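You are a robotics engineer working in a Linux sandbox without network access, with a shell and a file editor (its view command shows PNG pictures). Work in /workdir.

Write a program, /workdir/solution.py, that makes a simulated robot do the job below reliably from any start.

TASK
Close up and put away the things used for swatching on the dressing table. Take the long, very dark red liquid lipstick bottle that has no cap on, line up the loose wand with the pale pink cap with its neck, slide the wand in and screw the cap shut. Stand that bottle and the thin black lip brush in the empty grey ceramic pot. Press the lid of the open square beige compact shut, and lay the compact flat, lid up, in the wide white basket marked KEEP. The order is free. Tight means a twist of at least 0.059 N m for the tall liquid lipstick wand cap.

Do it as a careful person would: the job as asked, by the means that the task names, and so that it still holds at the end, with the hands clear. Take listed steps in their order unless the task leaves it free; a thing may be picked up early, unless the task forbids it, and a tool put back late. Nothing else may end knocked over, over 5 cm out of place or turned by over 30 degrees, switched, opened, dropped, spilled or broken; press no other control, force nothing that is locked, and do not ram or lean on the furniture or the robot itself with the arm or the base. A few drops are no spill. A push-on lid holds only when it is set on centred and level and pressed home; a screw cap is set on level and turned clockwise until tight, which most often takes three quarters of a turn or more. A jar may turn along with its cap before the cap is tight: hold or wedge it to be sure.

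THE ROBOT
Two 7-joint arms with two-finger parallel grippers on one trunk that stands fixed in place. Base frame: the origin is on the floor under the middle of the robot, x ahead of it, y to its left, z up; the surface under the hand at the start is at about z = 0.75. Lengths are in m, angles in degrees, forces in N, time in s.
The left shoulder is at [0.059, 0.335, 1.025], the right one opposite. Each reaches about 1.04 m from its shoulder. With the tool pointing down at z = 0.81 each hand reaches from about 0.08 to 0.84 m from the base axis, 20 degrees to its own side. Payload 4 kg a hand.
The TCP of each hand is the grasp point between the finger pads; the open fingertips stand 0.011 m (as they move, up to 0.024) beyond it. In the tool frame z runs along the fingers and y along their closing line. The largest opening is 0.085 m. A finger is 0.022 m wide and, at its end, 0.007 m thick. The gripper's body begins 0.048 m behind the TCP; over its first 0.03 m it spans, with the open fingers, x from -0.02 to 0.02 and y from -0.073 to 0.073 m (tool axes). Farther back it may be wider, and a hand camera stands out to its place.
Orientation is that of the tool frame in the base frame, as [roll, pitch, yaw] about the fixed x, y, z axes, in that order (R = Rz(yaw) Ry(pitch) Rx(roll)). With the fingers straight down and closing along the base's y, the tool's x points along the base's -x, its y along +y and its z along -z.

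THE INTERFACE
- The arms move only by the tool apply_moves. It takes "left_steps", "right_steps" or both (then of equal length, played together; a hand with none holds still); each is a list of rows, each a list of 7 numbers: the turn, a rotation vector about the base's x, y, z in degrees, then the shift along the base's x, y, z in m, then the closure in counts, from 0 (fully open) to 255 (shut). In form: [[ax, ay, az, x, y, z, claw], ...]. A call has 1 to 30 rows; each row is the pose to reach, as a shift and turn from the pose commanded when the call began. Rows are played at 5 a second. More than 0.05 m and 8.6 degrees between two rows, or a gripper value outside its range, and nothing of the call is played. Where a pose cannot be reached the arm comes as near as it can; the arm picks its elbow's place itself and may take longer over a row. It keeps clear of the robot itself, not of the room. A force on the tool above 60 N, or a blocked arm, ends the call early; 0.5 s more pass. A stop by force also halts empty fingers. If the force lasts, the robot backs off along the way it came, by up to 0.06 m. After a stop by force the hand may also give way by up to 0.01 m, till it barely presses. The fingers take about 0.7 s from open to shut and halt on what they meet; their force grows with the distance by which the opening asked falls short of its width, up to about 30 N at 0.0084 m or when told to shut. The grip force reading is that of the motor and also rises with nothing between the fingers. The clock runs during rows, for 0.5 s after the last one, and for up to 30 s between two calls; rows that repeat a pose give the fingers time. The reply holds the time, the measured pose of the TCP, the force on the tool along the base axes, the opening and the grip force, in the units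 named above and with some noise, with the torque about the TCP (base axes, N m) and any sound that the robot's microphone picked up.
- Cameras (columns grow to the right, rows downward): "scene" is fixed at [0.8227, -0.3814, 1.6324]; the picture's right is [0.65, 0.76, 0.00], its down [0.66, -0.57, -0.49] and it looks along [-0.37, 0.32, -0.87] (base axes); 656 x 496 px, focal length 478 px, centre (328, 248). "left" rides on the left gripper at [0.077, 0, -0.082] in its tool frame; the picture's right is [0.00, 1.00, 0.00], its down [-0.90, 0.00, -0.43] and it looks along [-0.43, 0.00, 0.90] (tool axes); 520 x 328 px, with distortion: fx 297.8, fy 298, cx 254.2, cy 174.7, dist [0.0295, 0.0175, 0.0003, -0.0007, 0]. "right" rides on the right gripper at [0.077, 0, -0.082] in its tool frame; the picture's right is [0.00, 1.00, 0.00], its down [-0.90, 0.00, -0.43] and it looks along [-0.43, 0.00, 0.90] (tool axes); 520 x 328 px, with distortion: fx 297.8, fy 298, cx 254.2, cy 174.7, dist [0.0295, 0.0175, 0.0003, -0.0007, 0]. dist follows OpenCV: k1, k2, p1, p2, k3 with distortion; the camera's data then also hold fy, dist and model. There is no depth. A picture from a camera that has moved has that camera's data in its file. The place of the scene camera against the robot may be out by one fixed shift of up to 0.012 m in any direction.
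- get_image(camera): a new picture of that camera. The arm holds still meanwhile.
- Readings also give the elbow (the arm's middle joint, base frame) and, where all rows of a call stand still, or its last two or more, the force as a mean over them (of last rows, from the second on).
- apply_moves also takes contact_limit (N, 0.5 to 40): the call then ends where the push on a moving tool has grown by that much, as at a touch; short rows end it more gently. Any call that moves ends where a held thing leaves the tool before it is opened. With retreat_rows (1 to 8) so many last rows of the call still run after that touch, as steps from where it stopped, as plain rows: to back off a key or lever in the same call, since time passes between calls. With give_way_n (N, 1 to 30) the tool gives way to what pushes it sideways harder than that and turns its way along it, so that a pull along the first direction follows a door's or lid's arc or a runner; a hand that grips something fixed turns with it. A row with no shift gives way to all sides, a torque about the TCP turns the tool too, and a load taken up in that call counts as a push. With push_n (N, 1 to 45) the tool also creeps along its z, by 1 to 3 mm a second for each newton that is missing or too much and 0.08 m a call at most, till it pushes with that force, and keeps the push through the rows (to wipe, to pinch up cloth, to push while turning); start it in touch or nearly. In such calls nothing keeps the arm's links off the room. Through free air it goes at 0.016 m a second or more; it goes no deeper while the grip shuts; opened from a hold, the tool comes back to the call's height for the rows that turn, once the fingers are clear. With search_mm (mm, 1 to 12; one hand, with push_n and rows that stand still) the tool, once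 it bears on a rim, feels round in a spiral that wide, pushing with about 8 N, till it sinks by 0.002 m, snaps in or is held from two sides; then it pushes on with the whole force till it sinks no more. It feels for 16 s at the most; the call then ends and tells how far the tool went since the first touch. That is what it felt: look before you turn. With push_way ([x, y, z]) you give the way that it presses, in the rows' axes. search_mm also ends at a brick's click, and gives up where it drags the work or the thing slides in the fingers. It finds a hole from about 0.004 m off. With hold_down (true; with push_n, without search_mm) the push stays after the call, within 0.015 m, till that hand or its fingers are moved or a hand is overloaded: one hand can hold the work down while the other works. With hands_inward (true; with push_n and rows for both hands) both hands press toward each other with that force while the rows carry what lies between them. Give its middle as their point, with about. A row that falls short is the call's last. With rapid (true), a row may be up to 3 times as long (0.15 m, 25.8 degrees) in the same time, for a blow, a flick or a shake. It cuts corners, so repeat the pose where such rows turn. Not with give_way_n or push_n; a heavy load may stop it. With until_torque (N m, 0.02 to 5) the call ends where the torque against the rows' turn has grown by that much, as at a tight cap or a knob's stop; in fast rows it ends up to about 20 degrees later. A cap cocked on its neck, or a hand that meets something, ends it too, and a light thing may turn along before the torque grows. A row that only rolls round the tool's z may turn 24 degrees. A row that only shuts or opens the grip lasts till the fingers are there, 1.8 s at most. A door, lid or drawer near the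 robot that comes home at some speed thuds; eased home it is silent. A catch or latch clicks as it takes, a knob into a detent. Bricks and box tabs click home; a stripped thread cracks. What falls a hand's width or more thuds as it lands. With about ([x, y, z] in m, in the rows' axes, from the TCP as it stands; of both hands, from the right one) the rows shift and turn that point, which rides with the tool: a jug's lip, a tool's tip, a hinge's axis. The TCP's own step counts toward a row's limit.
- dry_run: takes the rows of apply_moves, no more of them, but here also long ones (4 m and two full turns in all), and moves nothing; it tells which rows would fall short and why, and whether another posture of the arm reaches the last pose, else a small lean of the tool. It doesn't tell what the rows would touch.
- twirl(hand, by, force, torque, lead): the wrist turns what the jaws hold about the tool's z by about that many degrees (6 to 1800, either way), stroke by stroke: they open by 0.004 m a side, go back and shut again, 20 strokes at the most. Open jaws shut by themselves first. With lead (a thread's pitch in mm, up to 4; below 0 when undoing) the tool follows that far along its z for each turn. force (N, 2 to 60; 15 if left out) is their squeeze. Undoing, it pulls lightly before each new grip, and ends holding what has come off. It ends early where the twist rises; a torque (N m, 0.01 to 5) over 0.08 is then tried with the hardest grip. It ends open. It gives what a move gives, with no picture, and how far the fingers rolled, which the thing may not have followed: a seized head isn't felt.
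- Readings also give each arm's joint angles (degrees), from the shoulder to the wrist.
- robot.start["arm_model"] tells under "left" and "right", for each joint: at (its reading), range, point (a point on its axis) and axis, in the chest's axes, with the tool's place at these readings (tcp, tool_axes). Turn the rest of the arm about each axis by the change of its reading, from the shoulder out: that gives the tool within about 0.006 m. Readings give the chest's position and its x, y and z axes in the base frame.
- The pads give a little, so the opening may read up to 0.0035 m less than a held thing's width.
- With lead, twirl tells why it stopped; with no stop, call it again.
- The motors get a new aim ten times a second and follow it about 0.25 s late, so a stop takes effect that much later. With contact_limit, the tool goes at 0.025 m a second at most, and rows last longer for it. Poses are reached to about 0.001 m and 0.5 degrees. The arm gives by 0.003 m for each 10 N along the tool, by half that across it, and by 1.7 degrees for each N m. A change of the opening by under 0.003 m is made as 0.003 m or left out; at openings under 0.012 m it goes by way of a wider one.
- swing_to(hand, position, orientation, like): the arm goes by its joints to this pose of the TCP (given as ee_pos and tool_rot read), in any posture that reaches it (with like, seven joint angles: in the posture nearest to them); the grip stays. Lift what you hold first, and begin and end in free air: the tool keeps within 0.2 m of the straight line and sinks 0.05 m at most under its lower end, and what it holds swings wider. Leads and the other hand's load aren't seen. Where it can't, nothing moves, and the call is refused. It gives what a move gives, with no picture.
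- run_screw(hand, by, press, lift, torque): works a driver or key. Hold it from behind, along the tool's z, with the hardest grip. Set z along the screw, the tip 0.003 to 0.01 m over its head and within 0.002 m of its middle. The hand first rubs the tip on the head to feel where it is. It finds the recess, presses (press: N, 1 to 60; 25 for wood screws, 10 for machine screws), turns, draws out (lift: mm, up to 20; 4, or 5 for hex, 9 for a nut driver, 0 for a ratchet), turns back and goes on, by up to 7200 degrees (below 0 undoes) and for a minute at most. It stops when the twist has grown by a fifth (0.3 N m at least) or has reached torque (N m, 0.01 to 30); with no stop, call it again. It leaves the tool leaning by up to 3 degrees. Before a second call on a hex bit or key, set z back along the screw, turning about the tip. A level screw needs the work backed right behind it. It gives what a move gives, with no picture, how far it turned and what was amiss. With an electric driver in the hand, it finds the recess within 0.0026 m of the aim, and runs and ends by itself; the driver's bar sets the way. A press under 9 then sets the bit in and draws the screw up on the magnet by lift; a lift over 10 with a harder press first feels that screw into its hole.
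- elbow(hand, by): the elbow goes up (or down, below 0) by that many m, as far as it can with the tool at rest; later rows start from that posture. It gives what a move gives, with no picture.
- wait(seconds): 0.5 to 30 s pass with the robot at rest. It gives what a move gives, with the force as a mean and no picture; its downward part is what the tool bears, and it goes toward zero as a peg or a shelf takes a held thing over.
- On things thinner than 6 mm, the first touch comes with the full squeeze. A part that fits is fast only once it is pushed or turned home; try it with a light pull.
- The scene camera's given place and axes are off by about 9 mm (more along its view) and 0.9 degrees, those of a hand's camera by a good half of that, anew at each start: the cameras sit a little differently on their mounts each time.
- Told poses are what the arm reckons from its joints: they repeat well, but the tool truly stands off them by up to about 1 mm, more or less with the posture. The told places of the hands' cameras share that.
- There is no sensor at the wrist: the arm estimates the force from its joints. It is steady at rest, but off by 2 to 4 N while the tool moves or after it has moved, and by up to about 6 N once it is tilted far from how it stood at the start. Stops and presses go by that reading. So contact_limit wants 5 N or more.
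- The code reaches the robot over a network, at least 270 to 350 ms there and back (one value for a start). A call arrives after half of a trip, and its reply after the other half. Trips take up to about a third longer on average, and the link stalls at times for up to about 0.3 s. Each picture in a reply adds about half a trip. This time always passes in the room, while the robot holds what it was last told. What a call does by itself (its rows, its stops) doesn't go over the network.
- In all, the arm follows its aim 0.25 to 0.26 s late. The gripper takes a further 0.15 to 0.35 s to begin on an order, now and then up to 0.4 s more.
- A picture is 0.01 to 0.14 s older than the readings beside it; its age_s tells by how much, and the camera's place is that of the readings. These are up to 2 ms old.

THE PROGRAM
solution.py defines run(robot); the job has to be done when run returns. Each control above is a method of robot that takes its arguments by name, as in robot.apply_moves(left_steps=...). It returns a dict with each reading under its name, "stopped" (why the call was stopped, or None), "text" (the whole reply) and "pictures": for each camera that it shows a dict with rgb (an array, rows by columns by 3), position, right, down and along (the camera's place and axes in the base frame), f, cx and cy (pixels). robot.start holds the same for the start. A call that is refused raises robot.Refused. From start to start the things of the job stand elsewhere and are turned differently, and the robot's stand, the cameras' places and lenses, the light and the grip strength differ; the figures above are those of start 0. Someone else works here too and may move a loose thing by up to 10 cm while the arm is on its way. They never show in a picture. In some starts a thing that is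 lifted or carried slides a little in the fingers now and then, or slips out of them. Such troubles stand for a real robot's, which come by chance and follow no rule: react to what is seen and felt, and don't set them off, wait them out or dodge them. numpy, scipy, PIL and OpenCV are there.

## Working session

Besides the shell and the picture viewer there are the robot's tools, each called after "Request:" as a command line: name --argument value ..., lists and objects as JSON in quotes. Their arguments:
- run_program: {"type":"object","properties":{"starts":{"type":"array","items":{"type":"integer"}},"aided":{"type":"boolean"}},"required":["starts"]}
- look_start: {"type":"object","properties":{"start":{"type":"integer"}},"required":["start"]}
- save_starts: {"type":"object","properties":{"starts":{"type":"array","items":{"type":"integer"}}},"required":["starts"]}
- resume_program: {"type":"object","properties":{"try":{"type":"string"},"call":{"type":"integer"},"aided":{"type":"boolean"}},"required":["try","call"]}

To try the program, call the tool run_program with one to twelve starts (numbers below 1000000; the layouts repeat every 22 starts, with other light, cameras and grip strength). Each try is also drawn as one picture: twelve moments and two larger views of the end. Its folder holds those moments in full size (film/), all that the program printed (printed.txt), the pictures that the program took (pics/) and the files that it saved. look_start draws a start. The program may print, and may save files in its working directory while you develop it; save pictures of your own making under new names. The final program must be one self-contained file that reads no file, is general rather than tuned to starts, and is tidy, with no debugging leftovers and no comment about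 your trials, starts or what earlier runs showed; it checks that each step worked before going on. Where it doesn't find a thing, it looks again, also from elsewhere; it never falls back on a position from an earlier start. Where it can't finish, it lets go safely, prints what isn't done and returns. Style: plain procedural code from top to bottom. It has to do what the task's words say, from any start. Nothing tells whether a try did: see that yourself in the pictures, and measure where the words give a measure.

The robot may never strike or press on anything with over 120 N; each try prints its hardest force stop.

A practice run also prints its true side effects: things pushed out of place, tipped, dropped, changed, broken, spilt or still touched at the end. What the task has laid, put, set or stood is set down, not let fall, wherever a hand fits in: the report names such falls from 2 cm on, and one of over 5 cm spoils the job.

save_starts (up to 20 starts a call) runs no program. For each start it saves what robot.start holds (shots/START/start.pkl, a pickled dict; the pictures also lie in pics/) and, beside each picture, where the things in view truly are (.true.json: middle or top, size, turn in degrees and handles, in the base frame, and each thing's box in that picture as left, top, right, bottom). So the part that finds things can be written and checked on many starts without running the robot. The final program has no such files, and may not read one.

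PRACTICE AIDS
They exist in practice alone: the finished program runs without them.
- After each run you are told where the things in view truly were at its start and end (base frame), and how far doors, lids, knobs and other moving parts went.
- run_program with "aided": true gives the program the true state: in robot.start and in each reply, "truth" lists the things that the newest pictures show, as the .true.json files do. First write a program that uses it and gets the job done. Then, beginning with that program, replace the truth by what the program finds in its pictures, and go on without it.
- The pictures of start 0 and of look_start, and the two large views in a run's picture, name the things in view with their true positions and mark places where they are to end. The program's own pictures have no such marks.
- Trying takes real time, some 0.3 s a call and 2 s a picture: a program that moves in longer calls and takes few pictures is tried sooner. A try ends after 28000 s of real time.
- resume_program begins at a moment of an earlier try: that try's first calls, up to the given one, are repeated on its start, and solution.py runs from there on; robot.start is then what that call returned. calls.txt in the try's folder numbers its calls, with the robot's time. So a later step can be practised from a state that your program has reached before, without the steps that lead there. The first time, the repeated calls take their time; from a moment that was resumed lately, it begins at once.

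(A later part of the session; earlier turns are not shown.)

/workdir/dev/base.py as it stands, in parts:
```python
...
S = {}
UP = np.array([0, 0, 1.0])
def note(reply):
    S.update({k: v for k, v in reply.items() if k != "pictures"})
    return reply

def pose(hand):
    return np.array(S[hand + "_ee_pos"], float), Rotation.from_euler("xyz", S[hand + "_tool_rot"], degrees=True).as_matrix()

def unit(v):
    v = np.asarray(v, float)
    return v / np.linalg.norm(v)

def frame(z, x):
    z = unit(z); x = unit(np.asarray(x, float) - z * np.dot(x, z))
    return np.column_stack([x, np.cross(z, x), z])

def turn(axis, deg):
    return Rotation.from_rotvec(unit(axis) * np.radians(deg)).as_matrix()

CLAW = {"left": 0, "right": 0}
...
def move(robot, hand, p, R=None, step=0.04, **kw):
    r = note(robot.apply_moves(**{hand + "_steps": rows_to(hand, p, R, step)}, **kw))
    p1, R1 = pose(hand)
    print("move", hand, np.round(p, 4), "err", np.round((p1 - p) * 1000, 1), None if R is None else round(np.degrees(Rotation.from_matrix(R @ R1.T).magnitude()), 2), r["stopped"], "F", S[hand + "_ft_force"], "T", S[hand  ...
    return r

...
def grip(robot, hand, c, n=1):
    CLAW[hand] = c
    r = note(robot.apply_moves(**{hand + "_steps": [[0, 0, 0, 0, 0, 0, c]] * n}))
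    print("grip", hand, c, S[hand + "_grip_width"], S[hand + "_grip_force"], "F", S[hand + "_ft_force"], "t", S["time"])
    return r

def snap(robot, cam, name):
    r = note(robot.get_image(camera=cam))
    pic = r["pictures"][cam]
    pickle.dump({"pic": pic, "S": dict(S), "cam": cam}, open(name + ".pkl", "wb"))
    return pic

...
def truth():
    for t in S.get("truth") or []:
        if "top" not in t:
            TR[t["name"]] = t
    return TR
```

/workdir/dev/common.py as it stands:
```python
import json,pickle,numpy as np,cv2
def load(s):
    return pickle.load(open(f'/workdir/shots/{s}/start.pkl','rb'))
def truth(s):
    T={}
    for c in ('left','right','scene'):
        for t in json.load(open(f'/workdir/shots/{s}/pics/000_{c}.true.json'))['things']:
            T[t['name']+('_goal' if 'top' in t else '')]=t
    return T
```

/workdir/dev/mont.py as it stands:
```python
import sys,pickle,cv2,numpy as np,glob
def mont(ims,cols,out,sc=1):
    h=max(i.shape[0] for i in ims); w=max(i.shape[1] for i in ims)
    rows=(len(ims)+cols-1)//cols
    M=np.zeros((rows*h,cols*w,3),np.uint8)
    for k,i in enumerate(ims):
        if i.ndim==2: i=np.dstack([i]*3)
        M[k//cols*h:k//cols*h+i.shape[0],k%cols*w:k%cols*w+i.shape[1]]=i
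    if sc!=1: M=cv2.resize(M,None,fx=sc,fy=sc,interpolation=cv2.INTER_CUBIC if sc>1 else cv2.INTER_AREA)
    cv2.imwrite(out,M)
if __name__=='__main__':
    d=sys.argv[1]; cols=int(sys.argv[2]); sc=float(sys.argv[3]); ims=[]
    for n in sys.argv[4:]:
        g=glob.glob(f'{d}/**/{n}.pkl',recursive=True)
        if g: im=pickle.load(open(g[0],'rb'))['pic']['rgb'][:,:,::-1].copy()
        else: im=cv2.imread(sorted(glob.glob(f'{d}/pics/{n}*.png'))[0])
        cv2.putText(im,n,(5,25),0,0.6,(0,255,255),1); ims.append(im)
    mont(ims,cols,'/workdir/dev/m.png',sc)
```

View /workdir/dev/m.png

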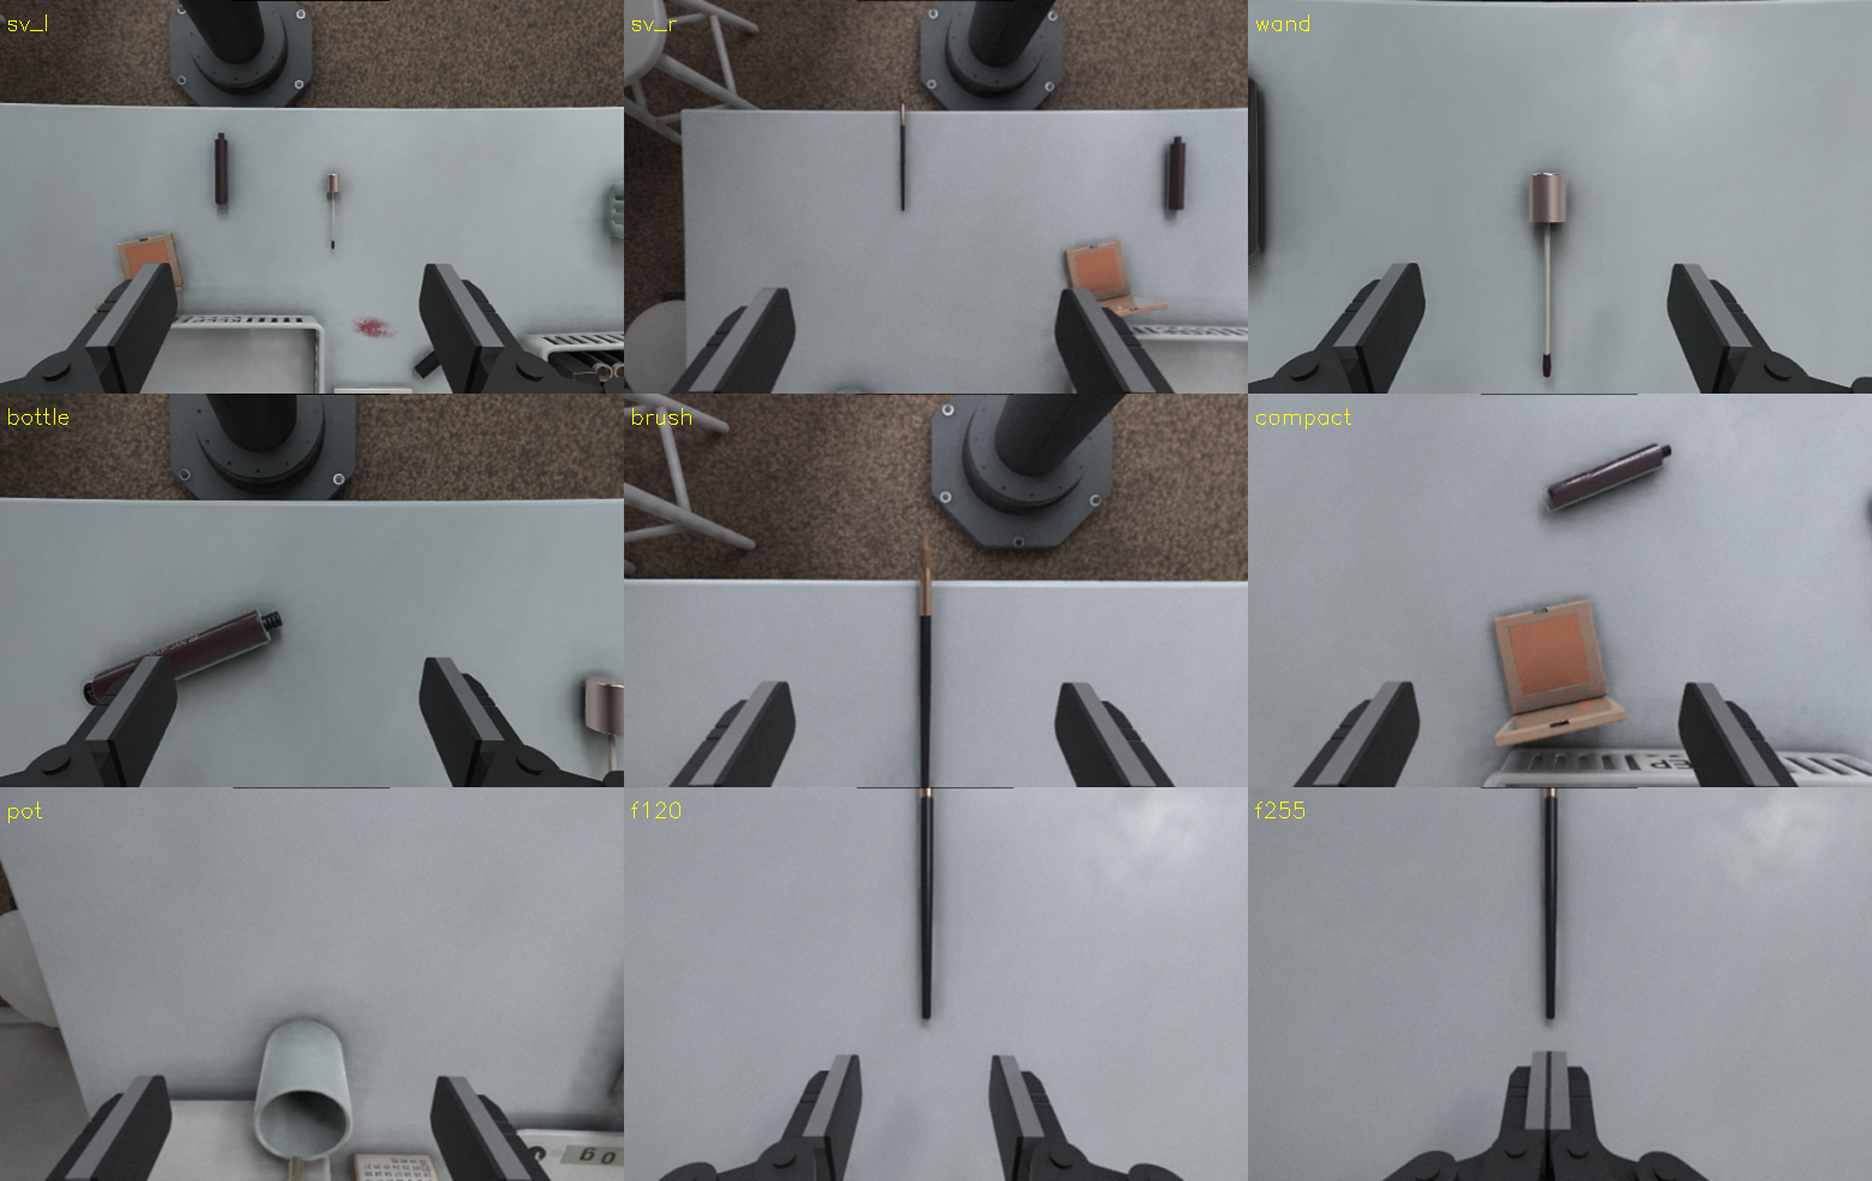

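```bash
cd /workdir; cat > dev/kin.py <<'E'
ARM = {}

def arm_pose(hand, joints):
    """The tool's place and axes and the 6 x 7 Jacobian at these joint angles (radians)."""
    model = ARM[hand]
    rot, shift = np.eye(3), np.array(S["chest position"], float)
    points, axes = [], []
    for point, axis, angle in zip(model["point"], model["axis"], joints - np.radians(model["at"])):
        points.append(rot @ point + shift)
        axes.append(rot @ axis)
        step = cv2.Rodrigues(unit(axis) * angle)[0]
        rot, shift = rot @ step, shift + rot @ (point - step @ point)
    tcp = rot @ model["tcp"] + shift
    jacobian = np.vstack([np.cross(axes, tcp - np.array(points)).T, np.transpose(axes)])
    return tcp, rot @ np.transpose(model["tool_axes"]), jacobian

def posture(hand, p, R, seed=None):
    """Joint angles with the elbow up for this pose, and their least distance from a joint's end."""
    low, high = np.radians(ARM[hand]["range"]).T
    side = 1 if hand == "left" else -1
    best = (None, -1.0)
    wrist = p - 0.31 * R[:, 2] - ARM[hand]["point"][1]
    heading = -side * np.arctan2(wrist[1], wrist[0])
    seeds = [np.radians(seed)] if seed is not None else [np.array([heading, 0.7, -0.2, 1.5, 0, b, r]) for b in (1.0, -0.6) for r in (0, 2.2, -2.2)]
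    for q in seeds:
        for _ in range(40):
            tcp, axes, J = arm_pose(hand, q)
            err = np.r_[p - tcp, 0.3 * cv2.Rodrigues(R @ axes.T)[0].ravel()]
            J[3:] *= 0.3
            inv = J.T @ np.linalg.inv(J @ J.T + 1e-3 * np.eye(6) * (0.02 + 10 * np.linalg.norm(err)))
            rel = (2 * q - low - high) / (high - low)
            pull = -0.3 * rel ** 7
            pull[2] -= 0.3 * (q[2] + 0.3)
            dq = inv @ err + (pull - np.linalg.pinv(J) @ J @ pull)
            q = np.clip(q + dq * min(1, 0.5 / np.abs(dq).max()), low, high)
        margin = np.degrees(np.minimum(q - low, high - q).min())
        if np.linalg.norm(err) < 0.002 and margin > best[1] + 3:
            best = (np.degrees(q), margin)
    return best
E
cat > dev/k1.py <<'E'
exec(open('base.py').read()); exec(open('kin.py').read())
from common import *
import time
d=load(0); note(d); ARM.update(d['arm_model'])
print(arm_pose('left',np.radians([1.8, 51.6, -13.4, 79.0, 5.2, 75.4, 165.0]))[0], arm_pose('right',np.radians([25.6, 71.9, -24.2, 16.2, 8.4, 114.4, 144.3]))[0])
def hold(point, along, radial, tilt):
    t=np.radians(tilt)
    z=-np.cos(t)*radial+np.sin(t)*along
    R=frame(z,along); return point-0.0165*z,R
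np.set_printoptions(precision=0,suppress=True,linewidth=200)
for N in ([0.45,0.0,0.84],):
  N=np.array(N)
  for e in (35,):
    for az in (90,120,150,180):
      for roll in (-20,0,20):
        u=np.array([np.cos(np.radians(e))*np.cos(np.radians(az)),np.cos(np.radians(e))*np.sin(np.radians(az)),np.sin(np.radians(e))])
        n=unit(UP-u*u[2])
        rL=turn(u,45+roll)@n; rR=turn(u,-45+roll)@n
        t=time.time()
        a=posture('right',*hold(N-0.055*u,u,rR,0)); b=posture('left',*hold(N+0.1*u,-u,rL,30)); c=posture('left',*hold(N,-u,rL,30),seed=b[0])
        tw=posture('left',N+0.015*u,frame(-u,rL),seed=c[0])
        print(N*100,e,az,roll,'R',a[0],'L',b[0],c[0],'T',tw[0],[round(x[1]) for x in (a,b,c,tw)],round(time.time()-t,2))
E
cd dev; python3 k1.py
```

```text
[0.48528707 0.23959101 0.81137285] [0.55185429 0.00969477 0.89893926]
[45.  0. 84.] 35 90 -20 R None L [ 18.  44. -17.  71.   2.  85.  43.] [ 26.  54. -17.  64.   2.  82.  37.] T [ -7.  48. -23. 116. -78.  38. 129.] [-1, 32, 35, 29] 0.12
[45.  0. 84.] 35 90 0 R None L [ 14.  56. -18.  57.  -5. 101.  37.] [ 21.  65. -18.  48.  -7.  99.  32.] T [ -4.  47. -19. 116. -80.  41. 110.] [-1, 16, 18, 29] 0.12
[45.  0. 84.] 35 90 20 R [ 11.  38. -18. 138.  15. -33.  45.] L [  9.  66. -21.  47. -13. 112.  26.] [ 17.  75. -21.  36. -16. 111.  22.] T [ -3.  47. -18. 116. -81.  42.  91.] [7, 5, 6, 29] 0.12
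[45.  0. 84.] 35 120 -20 R None L [ 14.  36. -17.  87.  -7.  71.  20.] [ 20.  49. -17.  75.  -5.  70.  16.] T [  6.  44. -20. 138.  30. -48. -10.] [-1, 46, 47, 7] 0.11
[45.  0. 84.] 35 120 0 R [ -1.  49. -18. 136.  38. -48.  61.] L [  5.  43. -18.  84. -19.  77.  22.] [ 12.  55. -18.  72. -19.  76.  18.] T [  5.  44. -22. 138.  29. -47. -29.] [9, 40, 41, 7] 0.11
[45.  0. 84.] 35 120 20 R [-23.  55. -52. 117.   5.   6.  99.] L [ -3.  50. -19.  84. -30.  81.  22.] [  5.  61. -18.  72. -31.  79.  18.] T [  4.  45. -23. 138.  28. -47. -47.] [28, 36, 38, 7] 0.12
[45.  0. 84.] 35 150 -20 R [-11.  62. -18. 122.  74. -55.  60.] L [ 14.  28. -17. 102. -16.  55.  -3.] [ 16.  42. -17.  88. -12.  54.  -6.] T [ 37.  44. -18. 143. -27. -64. -14.] [23, 43, 57, 2] 0.12
[45.  0. 84.] 35 150 0 R [-30.  71. -60. 109.   1.  17. 135.] L [  2.  31. -17. 108. -37.  53.  13.] [  6.  45. -17.  95. -34.  51.  10.] T [ 37.  44. -18. 143. -27. -64. -34.] [36, 37, 50, 2] 0.12
[45.  0. 84.] 35 150 20 R [  6.  50.  -9.  91. 137. -55. -19.] L [ -7.  37. -17. 116. -56.  55.  30.] [ -2.  50. -17. 102. -55.  52.  26.] T None [38, 29, 43, -1] 0.12
[45.  0. 84.] 35 180 -20 R [ -5.  66. -15.  89. 119. -66.  22.] L [ 20.  23. -17. 111. -20.  38. -34.] [ 16.  36. -17. 102. -17.  36. -30.] T [ 57.  45. -17. 125. -77. -63.  -8.] [51, 34, 43, 20] 0.12
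[45.  0. 84.] 35 180 0 R [  4.  61. -10.  77. 136. -71.   0.] L [ 10.  22. -17. 126. -67.  28.   9.] [  7.  36. -17. 116. -65.  27.  14.] T [ 57.  45. -17. 125. -77. -63. -28.] [39, 19, 29, 20] 0.11
[45.  0. 84.] 35 180 20 R [ 16.  62.  -4.  61. 149. -83. -15.] L [   4.   29.  -17.  141. -118.   41.   60.] [   0.   43.  -17.  128. -112.   40.   61.] T [ 112.   65.   68.  127. -139.    6.   -4.] [26, 4, 17, 18] 0.12
```

```bash
cd /workdir/dev; cat > k2.py <<'E'
exec(open('base.py').read()); exec(open('kin.py').read())
from common import *
d=load(0); note(d); ARM.update(d['arm_model'])
def hold(point, along, radial, tilt):
    t=np.radians(tilt)
    z=-np.cos(t)*radial+np.sin(t)*along
    R=frame(z,along); return point-0.0165*z,R
np.set_printoptions(precision=0,suppress=True,linewidth=200)
for e in (30,45,55):
    for az in (110,130,150,170):
      for roll in (-15,0,15):
        M=[]
        for N in ([0.42,-0.18,0.85],[0.54,-0.18,0.85],[0.42,0.08,0.85],[0.54,0.08,0.85],[0.47,-0.07,0.85]):
          N=np.array(N)
          u=np.array([np.cos(np.radians(e))*np.cos(np.radians(az)),np.cos(np.radians(e))*np.sin(np.radians(az)),np.sin(np.radians(e))])
          n=unit(UP-u*u[2])
          rL=turn(u,45+roll)@n; rR=turn(u,-45+roll)@n
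          a=posture('right',*hold(N-0.055*u,u,rR,0)); c=posture('left',*hold(N,-u,rL,30))
          tw=posture('left',N+0.015*u,frame(-u,rL),seed=c[0])
          M.append([x[1] for x in (a,c,tw)])
        if np.min(M)>12: print(e,az,roll,'R',a[0],'L',c[0],'T',tw[0],np.min(M,0))
E
python3 k2.py
```

```text
(no output)
```

```bash
cd /workdir/dev; sed -i 's/if np.min(M)>12: print.*/print(e,az,roll,"R",a[0],*np.array(M).T)/' k2.py; python3 k2.py
```

```text
30 110 -15 R None [-1.  6. -1. 16. -1.] [37. -1. 50. 32. 38.] [22. 41.  5. 27. 19.]
30 110 0 R None [-1. 16.  5. 23. -1.] [34. -1. 41. 21. 32.] [22. 41.  5. 27. 19.]
30 110 15 R [-12.  37. -23. 129.  68. -22.  28.] [ 9. 31. 16. 36. 16.] [33. -1. 34. 12. 27.] [22. 41.  4. 27. 19.]
30 130 -15 R [-18.  56. -18. 137.  52. -58.  77.] [ 5. 25.  5. 25.  8.] [54. 26. 48. 45. 52.] [19. 33. -1. 11. 10.]
30 130 0 R [-15.  45. -18. 127.  75. -37.  44.] [14. 36. 14. 36. 18.] [56. 31. 50. 39. 51.] [19. 33. -1. 11. 10.]
30 130 15 R [-30.  52. -49. 113. -14.  18. 133.] [25. 42. 29. 49. 32.] [57. 38. 50. 35. 49.] [19. 33. -1. 11. 10.]
30 150 -15 R [-20.  56. -18. 118.  92. -50.  47.] [25. 46. 20. 43. 27.] [67. 49. 39. 58. 61.] [27. 37. -1.  4. 12.]
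30 150 0 R [-13.  49. -15. 108. 115. -46.  17.] [31. 45. 32. 55. 37.] [58. 59. 36. 57. 55.] [27. 37. -1.  4. 12.]
30 150 15 R [ -4.  47. -10.  97. 136. -53. -10.] [35. 31. 45. 39. 39.] [49. 66. 34. 55. 49.] [27. 37. -1.  4. -1.]
30 170 -15 R [-14.  59. -15.  97. 120. -62.  25.] [43. 41. 41. 59. 48.] [57. 63. 29. 52. 51.] [39. 49. -1.  8. 25.]
30 170 0 R [ -6.  55. -11.  88. 133. -64.   7.] [36. 34. 51. 44. 42.] [44. 66. 23. 46. 41.] [43. 51. -1.  8. 25.]
30 170 15 R [  3.  54.  -6.  78. 145. -71.  -8.] [26. 25. 36. 29. 30.] [34. 55. 17. 40. 32.] [43. 51. -1. -1. 23.]
45 110 -15 R None [-1. 11. -1. 17. -1.] [-1. -1. 35. 15. 15.] [32. 50. 10. 31. 27.]
45 110 0 R [-16.  55. -18. 140.  46. -56.  59.] [ 2. 21.  4. 23.  5.] [ 7. -1. 30.  5. 12.] [32. 50. 10. 31. 27.]
45 110 15 R [-39.  61. -52. 126.  63.  -9.  45.] [15. 36. 14. 35. 19.] [15. -1. 27. -1. 13.] [32. 50. 10. 31. 27.]
45 130 -15 R [-22.  63. -18. 132.  65. -59.  61.] [12. 31.  8. 28. 13.] [27. -1. 43. 24. 29.] [29. 44. -1. 20. 20.]
45 130 0 R [-47.  78. -64. 120.  32.   4.  98.] [21. 42. 17. 39. 25.] [36. -1. 42. 23. 33.] [29. 44. -1. 20. 20.]
45 130 15 R [-14.  50. -15. 108. 119. -48.  -6.] [32. 42. 32. 55. 37.] [44. -1. 42. 23. 37.] [29. 44. -1. 20. 20.]
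45 150 -15 R [-49.  89. -67. 111.   7.  18. 139.] [30. 51. 25. 48. 34.] [45. -1. 53. 37. 44.] [34. 46. -1. 14. 22.]
45 150 0 R [-14.  57. -15. 101. 120. -57.   5.] [39. 42. 38. 60. 44.] [57. 33. 49. 40. 52.] [35. 46. -1. 14. 22.]
45 150 15 R [ -6.  56. -10.  87. 136. -66. -15.] [33. 32. 51. 42. 39.] [62. 50. 44. 44. 59.] [35. 47. -1. 14. 22.]
45 170 -15 R [-14.  65. -14.  90. 124. -69.  10.] [42. 32. 47. 50. 48.] [62. 39. 44. 51. 60.] [20. 32.  3. 17. 29.]
45 170 0 R [ -6.  63. -11.  79. 136. -76.  -4.] [33. 25. 51. 40. 39.] [57. 60. 36. 58. 54.] [13. 20.  3. 17. 31.]
45 170 15 R [  2.  64.  -7.  66. 145. -85. -16.] [25. 17. 37. 22. 30.] [44. 67. 27. 52. 43.] [48. 58.  3. 17. 31.]
55 110 -15 R None [-1. 14.  2. 18. -1.] [-1. -1. 25. -1. -1.] [41. 59. 15. 36. 34.]
55 110 0 R [-20.  62. -18. 137.  56. -60.  53.] [ 6. 26.  5. 24.  8.] [-1. -1. 21. -1. -1.] [41. 59. 15. 36. 34.]
55 110 15 R [-48.  78. -62. 123.  35.   1.  80.] [19. 39. 15. 36. 22.] [-1. -1. 20. -1. -1.] [41. 59. 15. 36. 34.]
55 130 -15 R [-24.  68. -18. 129.  72. -60.  52.] [16. 32. 11. 30. 16.] [-1. -1. 31.  8. 10.] [38. 55.  7. 27. 29.]
55 130 0 R [-50.  86. -65. 117.   9.  10. 120.] [26. 46. 20. 42. 28.] [19. -1. 32.  9. 18.] [38. 55.  7. 27. 29.]
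55 130 15 R [-16.  57. -15. 104. 119. -56.  -8.] [37. 43. 35. 58. 41.] [32. -1. 35. 13. 27.] [38. 55.  7. 27. 29.]
55 150 -15 R [-21.  66. -17. 108. 104. -60.  21.] [34. 47. 28. 51. 37.] [28. -1. 41. 21. 28.] [44. 57.  5. 23. 29.]
55 150 0 R [-15.  63. -14.  96. 122. -64.  -2.] [43. 38. 41. 56. 49.] [44. -1. 46. 28. 39.] [42. 57.  5. 23. 29.]
55 150 15 R [ -8.  63. -11.  82. 136. -74. -18.] [33. 27. 52. 42. 39.] [57. 36. 50. 35. 49.] [43. 53.  5. 23. 29.]
55 170 -15 R [-14.  69. -14.  86. 125. -74.   2.] [39. 27. 50. 45. 43.] [49. 11. 53. 36. 46.] [40. 56. 10. 24. 34.]
55 170 0 R [ -7.  69. -12.  73. 136. -83. -12.] [32. 20. 47. 32. 34.] [65. 46. 44. 46. 59.] [27. 42. 10. 24. 28.]
55 170 15 R [ -6.  74. -28.  57. -20.  90. 150.] [24.  4. 34. -1. 25.] [51. 65. 35. 55. 50.] [54. 29. 10. 25. 38.]
```

```bash
cd /workdir; cat > dev/e2.py <<'E'
def show(r):
    print({k: v for k, v in r.items() if k not in ("text", "pictures", "truth") and not any(s in k for s in ("ee_pos", "tool_rot", "ft_", "grip_", "joint angles", "elbow", "chest"))})

def run(robot):
    note(robot.start)
    T = dict(truth())
    r = robot.dry_run(right_steps=[[0,0,-60,0,0,0,0],[0,0,-120,0,0,0,0],[0,0,-120,0.5,0,0,0]]); print(r)
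    r = robot.dry_run(right_steps=[[0,0,60,0,0,0,0],[0,0,120,0,0,0,0],[0,0,200,0.,0,0,0]]); print(r)
    c = np.array(T["blush compact"]["centre"]); piv = np.array(T["blush compact lid"]["pivot"])
    f = unit((c - piv) * [1, 1, 0]); s = np.cross(UP, f)
    x = max((f, -f, s, -s), key=lambda v: v @ [-0.7, -0.7, 0])
    R = frame(-UP, x)
    half = 0.011 if abs(x @ f) > 0.5 else 0.007
    move(robot, "left", [0.4, 0.35, 1.0])
    CLAW["right"] = 255
    def tip(a, rho=0.058):
        a = np.radians(a)
        return piv + rho * (np.cos(a) * f + np.sin(a) * UP) + 0.005 * (-np.sin(a) * f + np.cos(a) * UP) - half * f + 0.024 * UP
    move(robot, "right", tip(97) + 0.06 * UP, R)
    snap(robot, "right", "a0"); print(truth()["blush compact"], truth()["blush compact lid"])
    move(robot, "right", tip(97), R)
    for a in (80, 70, 55, 40, 25, 10):
        show(move(robot, "right", tip(a), R, step=0.005))
        print(truth()["blush compact"], truth()["blush compact lid"]["now"])
    for k in range(3):
        show(move(robot, "right", pose("right")[0] - 0.02 * UP, R, step=0.002, contact_limit=6))
        print(truth()["blush compact"], truth()["blush compact lid"]["now"])
    move(robot, "right", tip(10) + 0.05 * UP, R)
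    move(robot, "right", c + 0.09 * UP, R)
    snap(robot, "right", "a1"); print(truth()["blush compact"], truth()["blush compact lid"])
    # table touch
    move(robot, "right", [0.5, -0.15, 0.85], R)
    for cl in (255, 200, 150, 60, 0):
        grip(robot, "right", cl)
        move(robot, "right", [0.5, -0.15, 0.782], R)
        show(move(robot, "right", [0.5, -0.15, 0.755], R, step=0.001, contact_limit=5))
        move(robot, "right", [0.5, -0.15, 0.79], R)
    for d in (0.0005, 0.0005, 0.001, -0.0005, -0.0005, -0.002, 0.005, 0, 0):
        move(robot, "right", pose("right")[0] + d, R)
E
cat dev/base.py dev/e2.py > solution.py
```

```text
(no output)
```

Request:
run_program --starts '[15]' --aided true

```text
start 15: the program ran to its end; ended at 77 s after 48 calls; force stops 0; side effects: none; picture: runs/004_start15/film.png
truly, at the start (base frame, m): lip brush middle [0.403, -0.23, 0.753], turned -90.0 degrees; brush pot top [0.689, -0.232, 0.754], turned -140.0 degrees; tall liquid lipstick middle [0.434, 0.1, 0.758], turned -90.0 degrees; blush compact lid middle [0.461, 0.013, 0.793], turned to 80.0 degrees (shut 0.0, open 135.0); blush compact middle [0.479, -0.012, 0.754], turned 36.0 degrees; keep basket top [0.698, 0.1, 0.752], turned -90.0 degrees; tall liquid lipstick wand cap middle [0.485, 0.24, 0.758], turned -90.0 degrees; brush pot middle [0.689, -0.232, 0.792], turned -140.0 degrees; cooler door middle [0.787, -0.365, 0.88], turned to 0.0 degrees (shut 0.0, open 115.0); keep basket middle [0.698, 0.1, 0.778], turned -90.0 degrees; round liquid lipstick wand cap middle [0.66, 0.382, 0.758], turned -139.0 degrees; round liquid lipstick middle [0.646, 0.399, 0.758], turned -139.0 degrees
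truly, at the end (base frame, m): lip brush middle [0.403, -0.23, 0.753], turned -90.0 degrees; brush pot top [0.689, -0.232, 0.754], turned -140.0 degrees; tall liquid lipstick middle [0.434, 0.1, 0.758], turned -90.0 degrees; blush compact lid middle [0.48, -0.011, 0.762], turned to -0.0 degrees (shut 0.0, open 135.0); blush compact middle [0.48, -0.011, 0.754], turned 35.0 degrees; keep basket top [0.698, 0.1, 0.752], turned -90.0 degrees; brush pot middle [0.689, -0.232, 0.792], turned -140.0 degrees; tall liquid lipstick wand cap middle [0.485, 0.24, 0.758], turned -90.0 degrees; keep basket middle [0.698, 0.1, 0.778], turned -90.0 degrees; parcel scale tare button middle [0.829, -0.08, 0.769], slid to -0.0 (shut 0.0, open 0.002); lipstick carton flap middle [0.659, 0.498, 0.832], turned to -0.0 degrees (shut 0.0, open 170.0); round liquid lipstick middle [0.646, 0.399, 0.758], turned -139.0 degrees; clear-topped lipstick cap middle [0.65, 0.52, 0.803], turned -86.0 degrees; lipstick twist barrel middle [0.65, 0.52, 0.8], turned to -0.0 degrees (shut 0.0, open 360.0); lipstick carton flap middle [0.686, 0.5, 0.832], turned to -0.0 degrees (shut 0.0, open 170.0); lipstick carton middle [0.659, 0.498, 0.792], turned -86.0 degrees
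truly, parts that move: blush compact lid turns from 0 (shut) to 135 (open) degrees: 80 at the start, -0 to 80 on the way, -0 at the end; cooler door turns from 0 (shut) to 115 (open) degrees: 0 at the start, 0 to 0 on the way, 0 at the end; lipstick carton flap turns from 0 (shut) to 170 (open) degrees: -0 at the start, -0 to -0 on the way, -0 at the end; lipstick twist barrel turns from 0 (shut) to 360 (open) degrees: -0 at the start, -0 to -0 on the way, -0 at the end; lipstick carton flap turns from 0 (shut) to 170 (open) degrees: -0 at the start, -0 to -0 on the way, -0 at the end; parcel scale tare button slides from 0 (shut) to 2 (open) mm: -0 at the start, -0 to -0 on the way, -0 at the end
, 53.7, -49.5, 98.7, 50.4, 52.7, 152.0] t 59.4
move right [ 0.5   -0.15   0.755] err [0.5 0.1 5.8] 0.24 stopped in row 25 (right hand): the force on the tool changed by as much as was asked; the commanded pose now lies on the row's line, as far along as the tool got F [-0.7, 0.2, 1.8] T [0.0, 0.0, 0.02] w 0.0853 [-6.2, 55.5, -47.6, 99.2, 52.3, 50.3, 150.1] t 65.2
{'stopped': "stopped in row 25 (right hand): the force on the tool changed by as much as was asked; the commanded pose now lies on the row's line, as far along as the tool got", 'time': 65.2, "right joints allow a turn about the tool's z of": [360.0, -30.0], 'stopped in row 25 (right hand)': "the force on the tool changed by as much as was asked; the commanded pose now lies on the row's line, as far along as the tool got"}
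move right [ 0.5  -0.15  0.79] err [ 0.2 -0.5  0. ] 0.26 None F [-0.4, 0.8, 0.2] T [-0.09, 0.04, -0.22] w 0.0847 [-7.4, 52.8, -50.0, 98.6, 49.7, 53.3, 152.0] t 66.3
move right [ 0.5007 -0.15    0.7905] err [ 0.2 -0.1  0.4] 0.35 None F [0.1, 1.1, 0.4] T [-0.19, 0.01, -0.18] w 0.0847 [-7.4, 52.7, -50.1, 98.5, 49.7, 53.3, 152.1] t 67.4
move right [ 0.5014 -0.1496  0.7914] err [ 0.1  0.4 -0.6] 0.43 None F [-0.1, 0.5, -0.3] T [-0.11, -0.01, -0.06] w 0.0847 [-7.5, 53.2, -50.3, 97.8, 49.3, 54.0, 153.1] t 68.6
move right [ 0.5025 -0.1482  0.7918] err [-0.2  0.1 -0.2] 0.26 None F [-0.6, -0.3, -0.2] T [-0.02, -0.13, -0.09] w 0.0847 [-7.3, 53.1, -50.3, 97.6, 49.1, 54.2, 152.7] t 69.6
move right [ 0.5018 -0.1486  0.7911] err [-0.8  0.4  0.5] 0.51 None F [0.3, 0.0, 0.5] T [-0.01, 0.02, -0.08] w 0.0847 [-6.7, 52.8, -49.9, 98.0, 49.6, 54.0, 151.9] t 70.7
move right [ 0.5005 -0.1487  0.7911] err [ 0.8 -0.2  0.5] 0.26 None F [0.7, -0.5, 1.0] T [0.14, 0.12, -0.13] w 0.0847 [-7.4, 53.1, -50.3, 97.8, 49.1, 54.0, 152.6] t 71.8
move right [ 0.4993 -0.1509  0.7896] err [-0.4 -0.3 -0.3] 0.28 None F [0.7, -0.1, 1.1] T [0.08, 0.18, -0.09] w 0.0847 [-7.5, 52.8, -50.1, 98.8, 49.8, 53.2, 152.3] t 73.0
move right [ 0.5039 -0.1462  0.7943] err [-0.1  0.5 -0.3] 0.36 None F [-0.5, 0.6, 0.1] T [-0.11, -0.14, -0.16] w 0.0847 [-7.0, 53.0, -50.4, 97.2, 49.1, 54.5, 153.0] t 74.2
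move right [ 0.5038 -0.1457  0.794 ] err [ 0.1  0.  -0.2] 0.26 None F [-0.2, 0.6, 0.2] T [-0.1, -0.08, -0.12] w 0.0847 [-6.9, 52.9, -50.3, 97.2, 49.0, 54.4, 152.5] t 75.2
move right [ 0.5039 -0.1457  0.7938] err [ 0.  -0.1  0. ] 0.26 None F [-0.2, 0.6, 0.2] T [-0.11, -0.09, -0.11] w 0.0847 [-6.9, 52.9, -50.3, 97.2, 49.0, 54.4, 152.5] t 76.3
```

```bash
cd /workdir; cut -c1-900 $(ls -d runs/* | tail -1)/printed.txt | head -40
```

```text
{'stopped': None, 'text': 'right hand would fall short: row 3 (row 3: joint 4 at its end (1 is at the shoulder); short by 0.289 m and 0.0 degrees; no clear posture reaches the last pose from here)', 'right hand would fall short': 'row 3 (row 3: joint 4 at its end (1 is at the shoulder); short by 0.289 m and 0.0 degrees; no clear posture reaches the last pose from here)', 'truth': [{'name': 'lip brush', 'centre': [0.403, -0.23, 0.753], 'size': [0.007, 0.007, 0.148], 'yaw': -90.0, 'tilt': 90, 'foot_top_z': [0.75, 0.757]}, {'name': 'brush pot', 'top': [0.689, -0.232, 0.754], 'size': [0.04, 0.04], 'yaw': -140.0}, {'name': 'tall liquid lipstick', 'centre': [0.434, 0.1, 0.758], 'size': [0.017, 0.017, 0.092], 'yaw': -90.0, 'tilt': 90, 'foot_top_z': [0.75, 0.767]}, {'name': 'blush compact lid', 'centre': [0.461, 0.013, 0.793], 'handles': [[0.464, 0.008, 0.826]], 'moves': 'turns', 'axis': [-0.81,
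{'stopped': None, 'text': 'right hand would fall short: row 2, 3 (row 2: joint 6, 7 at its end (1 is at the shoulder); short by 0.002 m and 54.0 degrees; another posture of the arm reaches the last pose)', 'right hand would fall short': 'row 2, 3 (row 2: joint 6, 7 at its end (1 is at the shoulder); short by 0.002 m and 54.0 degrees; another posture of the arm reaches the last pose)', 'truth': [{'name': 'lip brush', 'centre': [0.403, -0.23, 0.753], 'size': [0.007, 0.007, 0.148], 'yaw': -90.0, 'tilt': 90, 'foot_top_z': [0.75, 0.757]}, {'name': 'brush pot', 'top': [0.689, -0.232, 0.754], 'size': [0.04, 0.04], 'yaw': -140.0}, {'name': 'tall liquid lipstick', 'centre': [0.434, 0.1, 0.758], 'size': [0.017, 0.017, 0.092], 'yaw': -90.0, 'tilt': 90, 'foot_top_z': [0.75, 0.767]}, {'name': 'blush compact lid', 'centre': [0.461, 0.013, 0.793], 'handles': [[0.464, 0.008, 0.826]], 'moves': 'turns', '
move left [0.4  0.35 1.  ] err [-0.3  0.8  0.2] None None F [-0.8, -1.6, -0.5] T [0.18, -0.04, 0.19] w 0.0853 [-37.5, 10.8, -39.5, 106.3, 7.4, 65.6, 175.5] t 3.0
move right [0.4479 0.0315 0.9   ] err [-0.   0.7 -0.5] 0.32 None F [0.2, 1.0, -0.8] T [-0.22, 0.08, 0.01] w 0.0 [15.2, 49.3, -55.0, 79.8, 41.0, 72.1, 142.2] t 5.5
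{'name': 'blush compact', 'centre': [0.479, -0.012, 0.754], 'size': [0.068, 0.068, 0.009], 'yaw': 36.0, 'tilt': 0, 'foot_top_z': [0.75, 0.759]} {'name': 'blush compact lid', 'centre': [0.461, 0.013, 0.793], 'handles': [[0.464, 0.008, 0.826]], 'moves': 'turns', 'axis': [-0.81, -0.58, 0.0], 'pivot': [0.459, 0.016, 0.759], 'now': 80.0, 'shut_open': [0.0, 135.0]}
move right [0.4479 0.0315 0.84  ] err [ 0.5 -0.8  0.7] 0.3 None F [0.5, -1.3, 0.7] T [0.19, -0.01, -0.02] w 0.0 [15.3, 53.3, -52.3, 84.3, 44.3, 64.5, 139.7] t 7.3
move right [0.4579 0.0175 0.841 ] err [-0.8 -0.2 -0.2] 0.3 None F [-0.7, 0.2, -0.3] T [-0.08, -0.1, -0.07] w 0.0 [13.3, 53.1, -52.5, 84.8, 44.4, 64.2, 141.1] t 9.0
{'stopped': None, 'time': 9.0, "right joints allow a turn about the tool's z of": [360.0, -40.0]}
{'name': 'blush compact', 'centre': [0.479, -0.012, 0.754], 'size': [0.068, 0.068, 0.009], 'yaw': 36.0, 'tilt': 0, 'foot_top_z': [0.75, 0.759]} 77.0
move right [0.4637 0.0094 0.8392] err [0.3 0.3 0.5] 0.41 None F [-0.4, 0.8, -0.5] T [-0.12, 0.04, -0.05] w 0.0 [12.8, 53.0, -52.1, 84.9, 44.9, 64.4, 141.7] t 10.6
{'stopped': None, 'time': 10.6, "right joints allow a turn about the tool's z of": [360.0, -40.0]}
{'name': 'blush compact', 'centre': [0.479, -0.012, 0.754], 'size': [0.068, 0.068, 0.009], 'yaw': 36.0, 'tilt': 0, 'foot_top_z': [0.75, 0.759]} 68.6
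move right [ 0.4719 -0.002   0.8334] err [ 0.  -0.5 -0.6] 0.3 None F [0.6, 0.7, -0.3] T [-0.16, 0.17, 0.05] w 0.0 [10.7, 53.7, -52.2, 85.4, 45.0, 63.4, 143.4] t 12.4
{'stopped': None, 'time': 12.4, "right joints allow a turn about the tool's z of": [360.0, -40.0]}
{'name': 'blush compact', 'centre': [0.479, -0.012, 0.754], 'size': [0.068, 0.068, 0.009], 'yaw': 36.0, 'tilt': 0, 'foot_top_z': [0.75, 0.759]} 54.6
move right [ 0.4789 -0.0118  0.8241] err [-0.1  0.6  0.1] 0.42 None F [0.1, -0.1, 0.0] T [0.05, 0.06, 0.06] w 0.0 [10.1, 54.1, -51.4, 86.1, 46.1, 62.5, 143.6] t 13.9
{'stopped': None, 'time': 13.9, "right joints allow a turn about the tool's z of": [360.0, -40.0]}
{'name': 'blush compact', 'centre': [0.479, -0.012, 0.754], 'size': [0.068, 0.068, 0.009], 'yaw': 36.0, 'tilt': 0, 'foot_top_z': [0.75, 0.759]} 41.4
move right [ 0.4843 -0.0194  0.812 ] err [ 0.5 -0.  -0.3] 0.43 None F [-0.4, 0.2, -0.2] T [-0.1, 0.05, 0.08] w 0.0 [8.7, 55.4, -51.2, 86.5, 46.6, 61.1, 144.7] t 15.5
{'stopped': None, 'time': 15.5, "right joints allow a turn about the tool's z of": [360.0, -40.0]}
{'name': 'blush compact', 'centre': [0.479, -0.012, 0.754], 'size': [0.068, 0.068, 0.009], 'yaw': 36.0, 'tilt': 0, 'foot_top_z': [0.75, 0.759]} 24.8
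move right [ 0.4876 -0.0241  0.798 ] err [-0.2  0.4  0.5] 0.44 None F [-0.4, -0.8, 1.1] T [0.14, -0.08, 0.13] w 0.0 [8.9, 56.5, -50.2, 86.7, 47.5, 60.3, 144.5] t 17.0
{'stopped': None, 'time': 17.0, "right joints allow a turn about the tool's z of": [360.0, -40.0]}
{'name': 'blush compact', 'centre': [0.479, -0.012, 0.754], 'size': [0.068, 0.068, 0.009], 'yaw': 36.0, 'tilt': 0, 'foot_top_z': [0.75, 0.759]} 10.4
move right [ 0.4874 -0.0237  0.7785] err [ 0.2 -0.8 10.5] 0.45 stopped in row 9 (right hand): the force on the tool changed by as much as was asked; the commanded pose now lies on the row's line, as far along as the tool got F [-0.1, -0.8, 1.1] T [0.18, 0.06, 0.1] w 0.0 [9.1, 56.8, -49.3, 87.8, 48.6, 58.3, 143.2] t 19.7
{'stopped': "stopped in row 9 (right hand): the force on the tool changed by as much as was asked; the commanded pose now lies on the row's line, as far along as the tool got", 'time': 19.7, "right joints allow a turn about the tool's z of": [360.0, -40.0], 'heard': 'click', 'stopped in row 9 (right hand)': "the force on the tool changed by as much as was asked; the commanded pose now lies on the row's line, as far along as the tool got"}
{'name': 'blush compact', 'centre': [0.48, -0.012, 0.754], 'size': [0.068, 0.068, 0.009], 'yaw': 35.0, 'tilt': 0, 'foot_top_z': [0.75, 0.759]} -0.0
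move right [ 0.4876 -0.0245  0.769 ] err [ 0.2  0.5 20. ] 0.39 stopped in row 4 (right hand): the force on the tool changed by as much as was asked; the commanded pose now lies on the row's line, as far along as the tool got F [0.2, -0.6, 1.1] T [0.19, 0.12, 0.03] w 0.0 [9.1, 56.8, -49.3, 87.8, 48.6, 58.3, 143.2] t 21.4
{'stopped': "stopped in row 4 (right hand): the force on the tool changed by as much as was asked; the commanded pose now lies on the row's line, as far along as the tool got", 'time': 21.4, "right joints allow a turn about the tool's z of": [360.0, -40.0], 'stopped in row 4 (right hand)': "the force on the tool changed by as much as was asked; the commanded pose now lies on the row's line, as far along as the tool got"}
{'name': 'blush compact', 'centre': [0.48, -0.011, 0.754], 'size': [0.068, 0.068, 0.009], 'yaw': 35.0, 'tilt': 0, 'foot_top_z': [0.75, 0.759]} -0.0
move right [ 0.4878 -0.024   0.769 ] err [ 0.4  0.5 19.8] 0.26 stopped in row 4 (right hand): the force on the tool changed by as much as was asked; the commanded pose now lies on the row's line, as far along as the tool got F [-0.6, -0.2, 1.0] T [0.08, -0.03, 0.03] w 0.0 [9.0, 57.1, -49.5, 87.2, 48.2, 58.7, 143.7] t 23.0
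{'stopped': "stopped in row 4 (right hand): the force on the tool changed by as much as was asked; the commanded pose now lies on the row's line, as far along as the tool got", 'time': 23.0, "right joints allow a turn about the tool's z of": [360.0, -40.0], 'stopped in row 4 (right hand)': "the force on the tool changed by as much as was asked; the commanded pose now lies on the row's line, as far along as the tool got"}
{'name': 'blush compact', 'centre': [0.48, -0.011, 0.754], 'size': [0.068, 0.068, 0.009], 'yaw': 35.0, 'tilt': 0, 'foot_top_z': [0.75, 0.759]} -0.0
move right [ 0.4876 -0.0241  0.848 ] err [-0.8 -0.8  0.4] 0.33 None F [-0.1, -0.2, -0.4] T [0.03, -0.01, -0.17] w 0.0 [7.5, 52.2, -52.9, 85.2, 44.2, 64.8, 146.9] t 24.3
move right [ 0.479 -0.012  0.844] err [ 0.1  0.3 -0.9] 0.26 None F [0.4, -1.6, 0.5] T [0.27, -0.1, -0.05] w 0.0 [9.6, 52.6, -52.3, 85.0, 44.3, 64.4, 144.7] t 25.4
{'name': 'blush compact', 'centre': [0.48, -0.011, 0.754], 'size': [0.068, 0.068, 0.009], 'yaw': 35.0, 'tilt': 0, 'foot_top_z': [0.75, 0.759]} {'name': 'blush compact lid', 'centre': [0.48, -0.011, 0.762], 'handles': [[0.5, -0.039, 0.762]], 'moves': 'turns', 'axis': [-0.82, -0.58, 0.0], 'pivot': [0.46, 0.017, 0.759], 'now': -0.0, 'shut_open': [0.0, 135.0]}
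move right [ 0.5  -0.15  0.85] err [-0.6  0.3  0.4] 0.15 None F [-0.1, 0.9, 0.8] T [-0.1, 0.09, -0.11] w 0.0 [-9.9, 48.0, -55.1, 95.8, 44.3, 60.5, 156.0] t 27.7
grip right 255 0.0 27.0 F [-0.2, 0.7, 1.0] t 28.8
move right [ 0.5   -0.15   0.782] err [-0.1 -0.3 -0.1] 0.58 None F [1.7, -0.6, 0.7] T [0.07, 0.29, 0.06] w 0.0 [-7.2, 54.0, -49.8, 98.2, 50.2, 53.3, 152.4] t 30.2
move right [ 0.5   -0.15   0.755] err [ 0.7 -0.1 18.8] 0.39 stopped in row 12 (right hand): the force on the tool changed by as much as was asked; the commanded pose now lies on the row's line, as far along as the tool got F [0.4, -0.2, 1.6] T [-0.06, 0.14, 0.08] w 0.0 [-6.9, 54.6, -49.0, 98.6, 51.1, 52.1, 151.6] t 33.6
```

```bash
cd /workdir; tail -n +40 $(ls -d runs/* | tail -1)/printed.txt | grep "0.755\]" | sed 's/stopped in.*tool got//' | cut -c1-140
python3 - <<'E'
import pickle,cv2,numpy as np,sys
sys.path.insert(0,'dev')
from mont import mont
L=lambda r,n: pickle.load(open(f'runs/{r}/{n}.pkl','rb'))['pic']['rgb'][:,:,::-1]
z=lambda im,s: cv2.resize(im,None,fx=s,fy=s,interpolation=cv2.INTER_CUBIC)
mont([z(L('004_start15','a0'),1.5),z(L('004_start15','a1'),1.5),z(L('003_start0','bottle')[165:275,60:255],4),z(np.rot90(L('003_start0','wand')[130:325,190:310]).copy(),4)],2,'dev/m.png')
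E
```

```text
move right [ 0.5   -0.15   0.755] err [ 0.7 -0.1 18.8] 0.39  F [0.4, -0.2, 1.6] T [-0.06, 0.14, 0.08] w 0.0 [-6.9, 54.6, -49.0, 98.6, 51.1, 
move right [ 0.5   -0.15   0.755] err [ 0.2 -0.2 19.1] 0.43  F [0.1, 0.3, 2.1] T [-0.09, -0.01, 0.03] w 0.018 [-6.7, 54.1, -48.7, 99.2, 51.4
move right [ 0.5   -0.15   0.755] err [ 0.5  0.2 18. ] 0.24  F [0.3, -0.8, 2.0] T [0.04, 0.01, 0.17] w 0.0347 [-6.7, 54.5, -48.8, 98.7, 51.2
move right [ 0.5   -0.15   0.755] err [ 0.  -0.2 12.7] 0.24  F [0.7, -0.8, 2.3] T [0.07, 0.12, 0.1] w 0.0649 [-6.5, 54.9, -48.3, 99.0, 51.7,
move right [ 0.5   -0.15   0.755] err [0.5 0.1 5.8] 0.24  F [-0.7, 0.2, 1.8] T [0.0, 0.0, 0.02] w 0.0853 [-6.2, 55.5, -47.6, 99.2, 52.3, 50.
```

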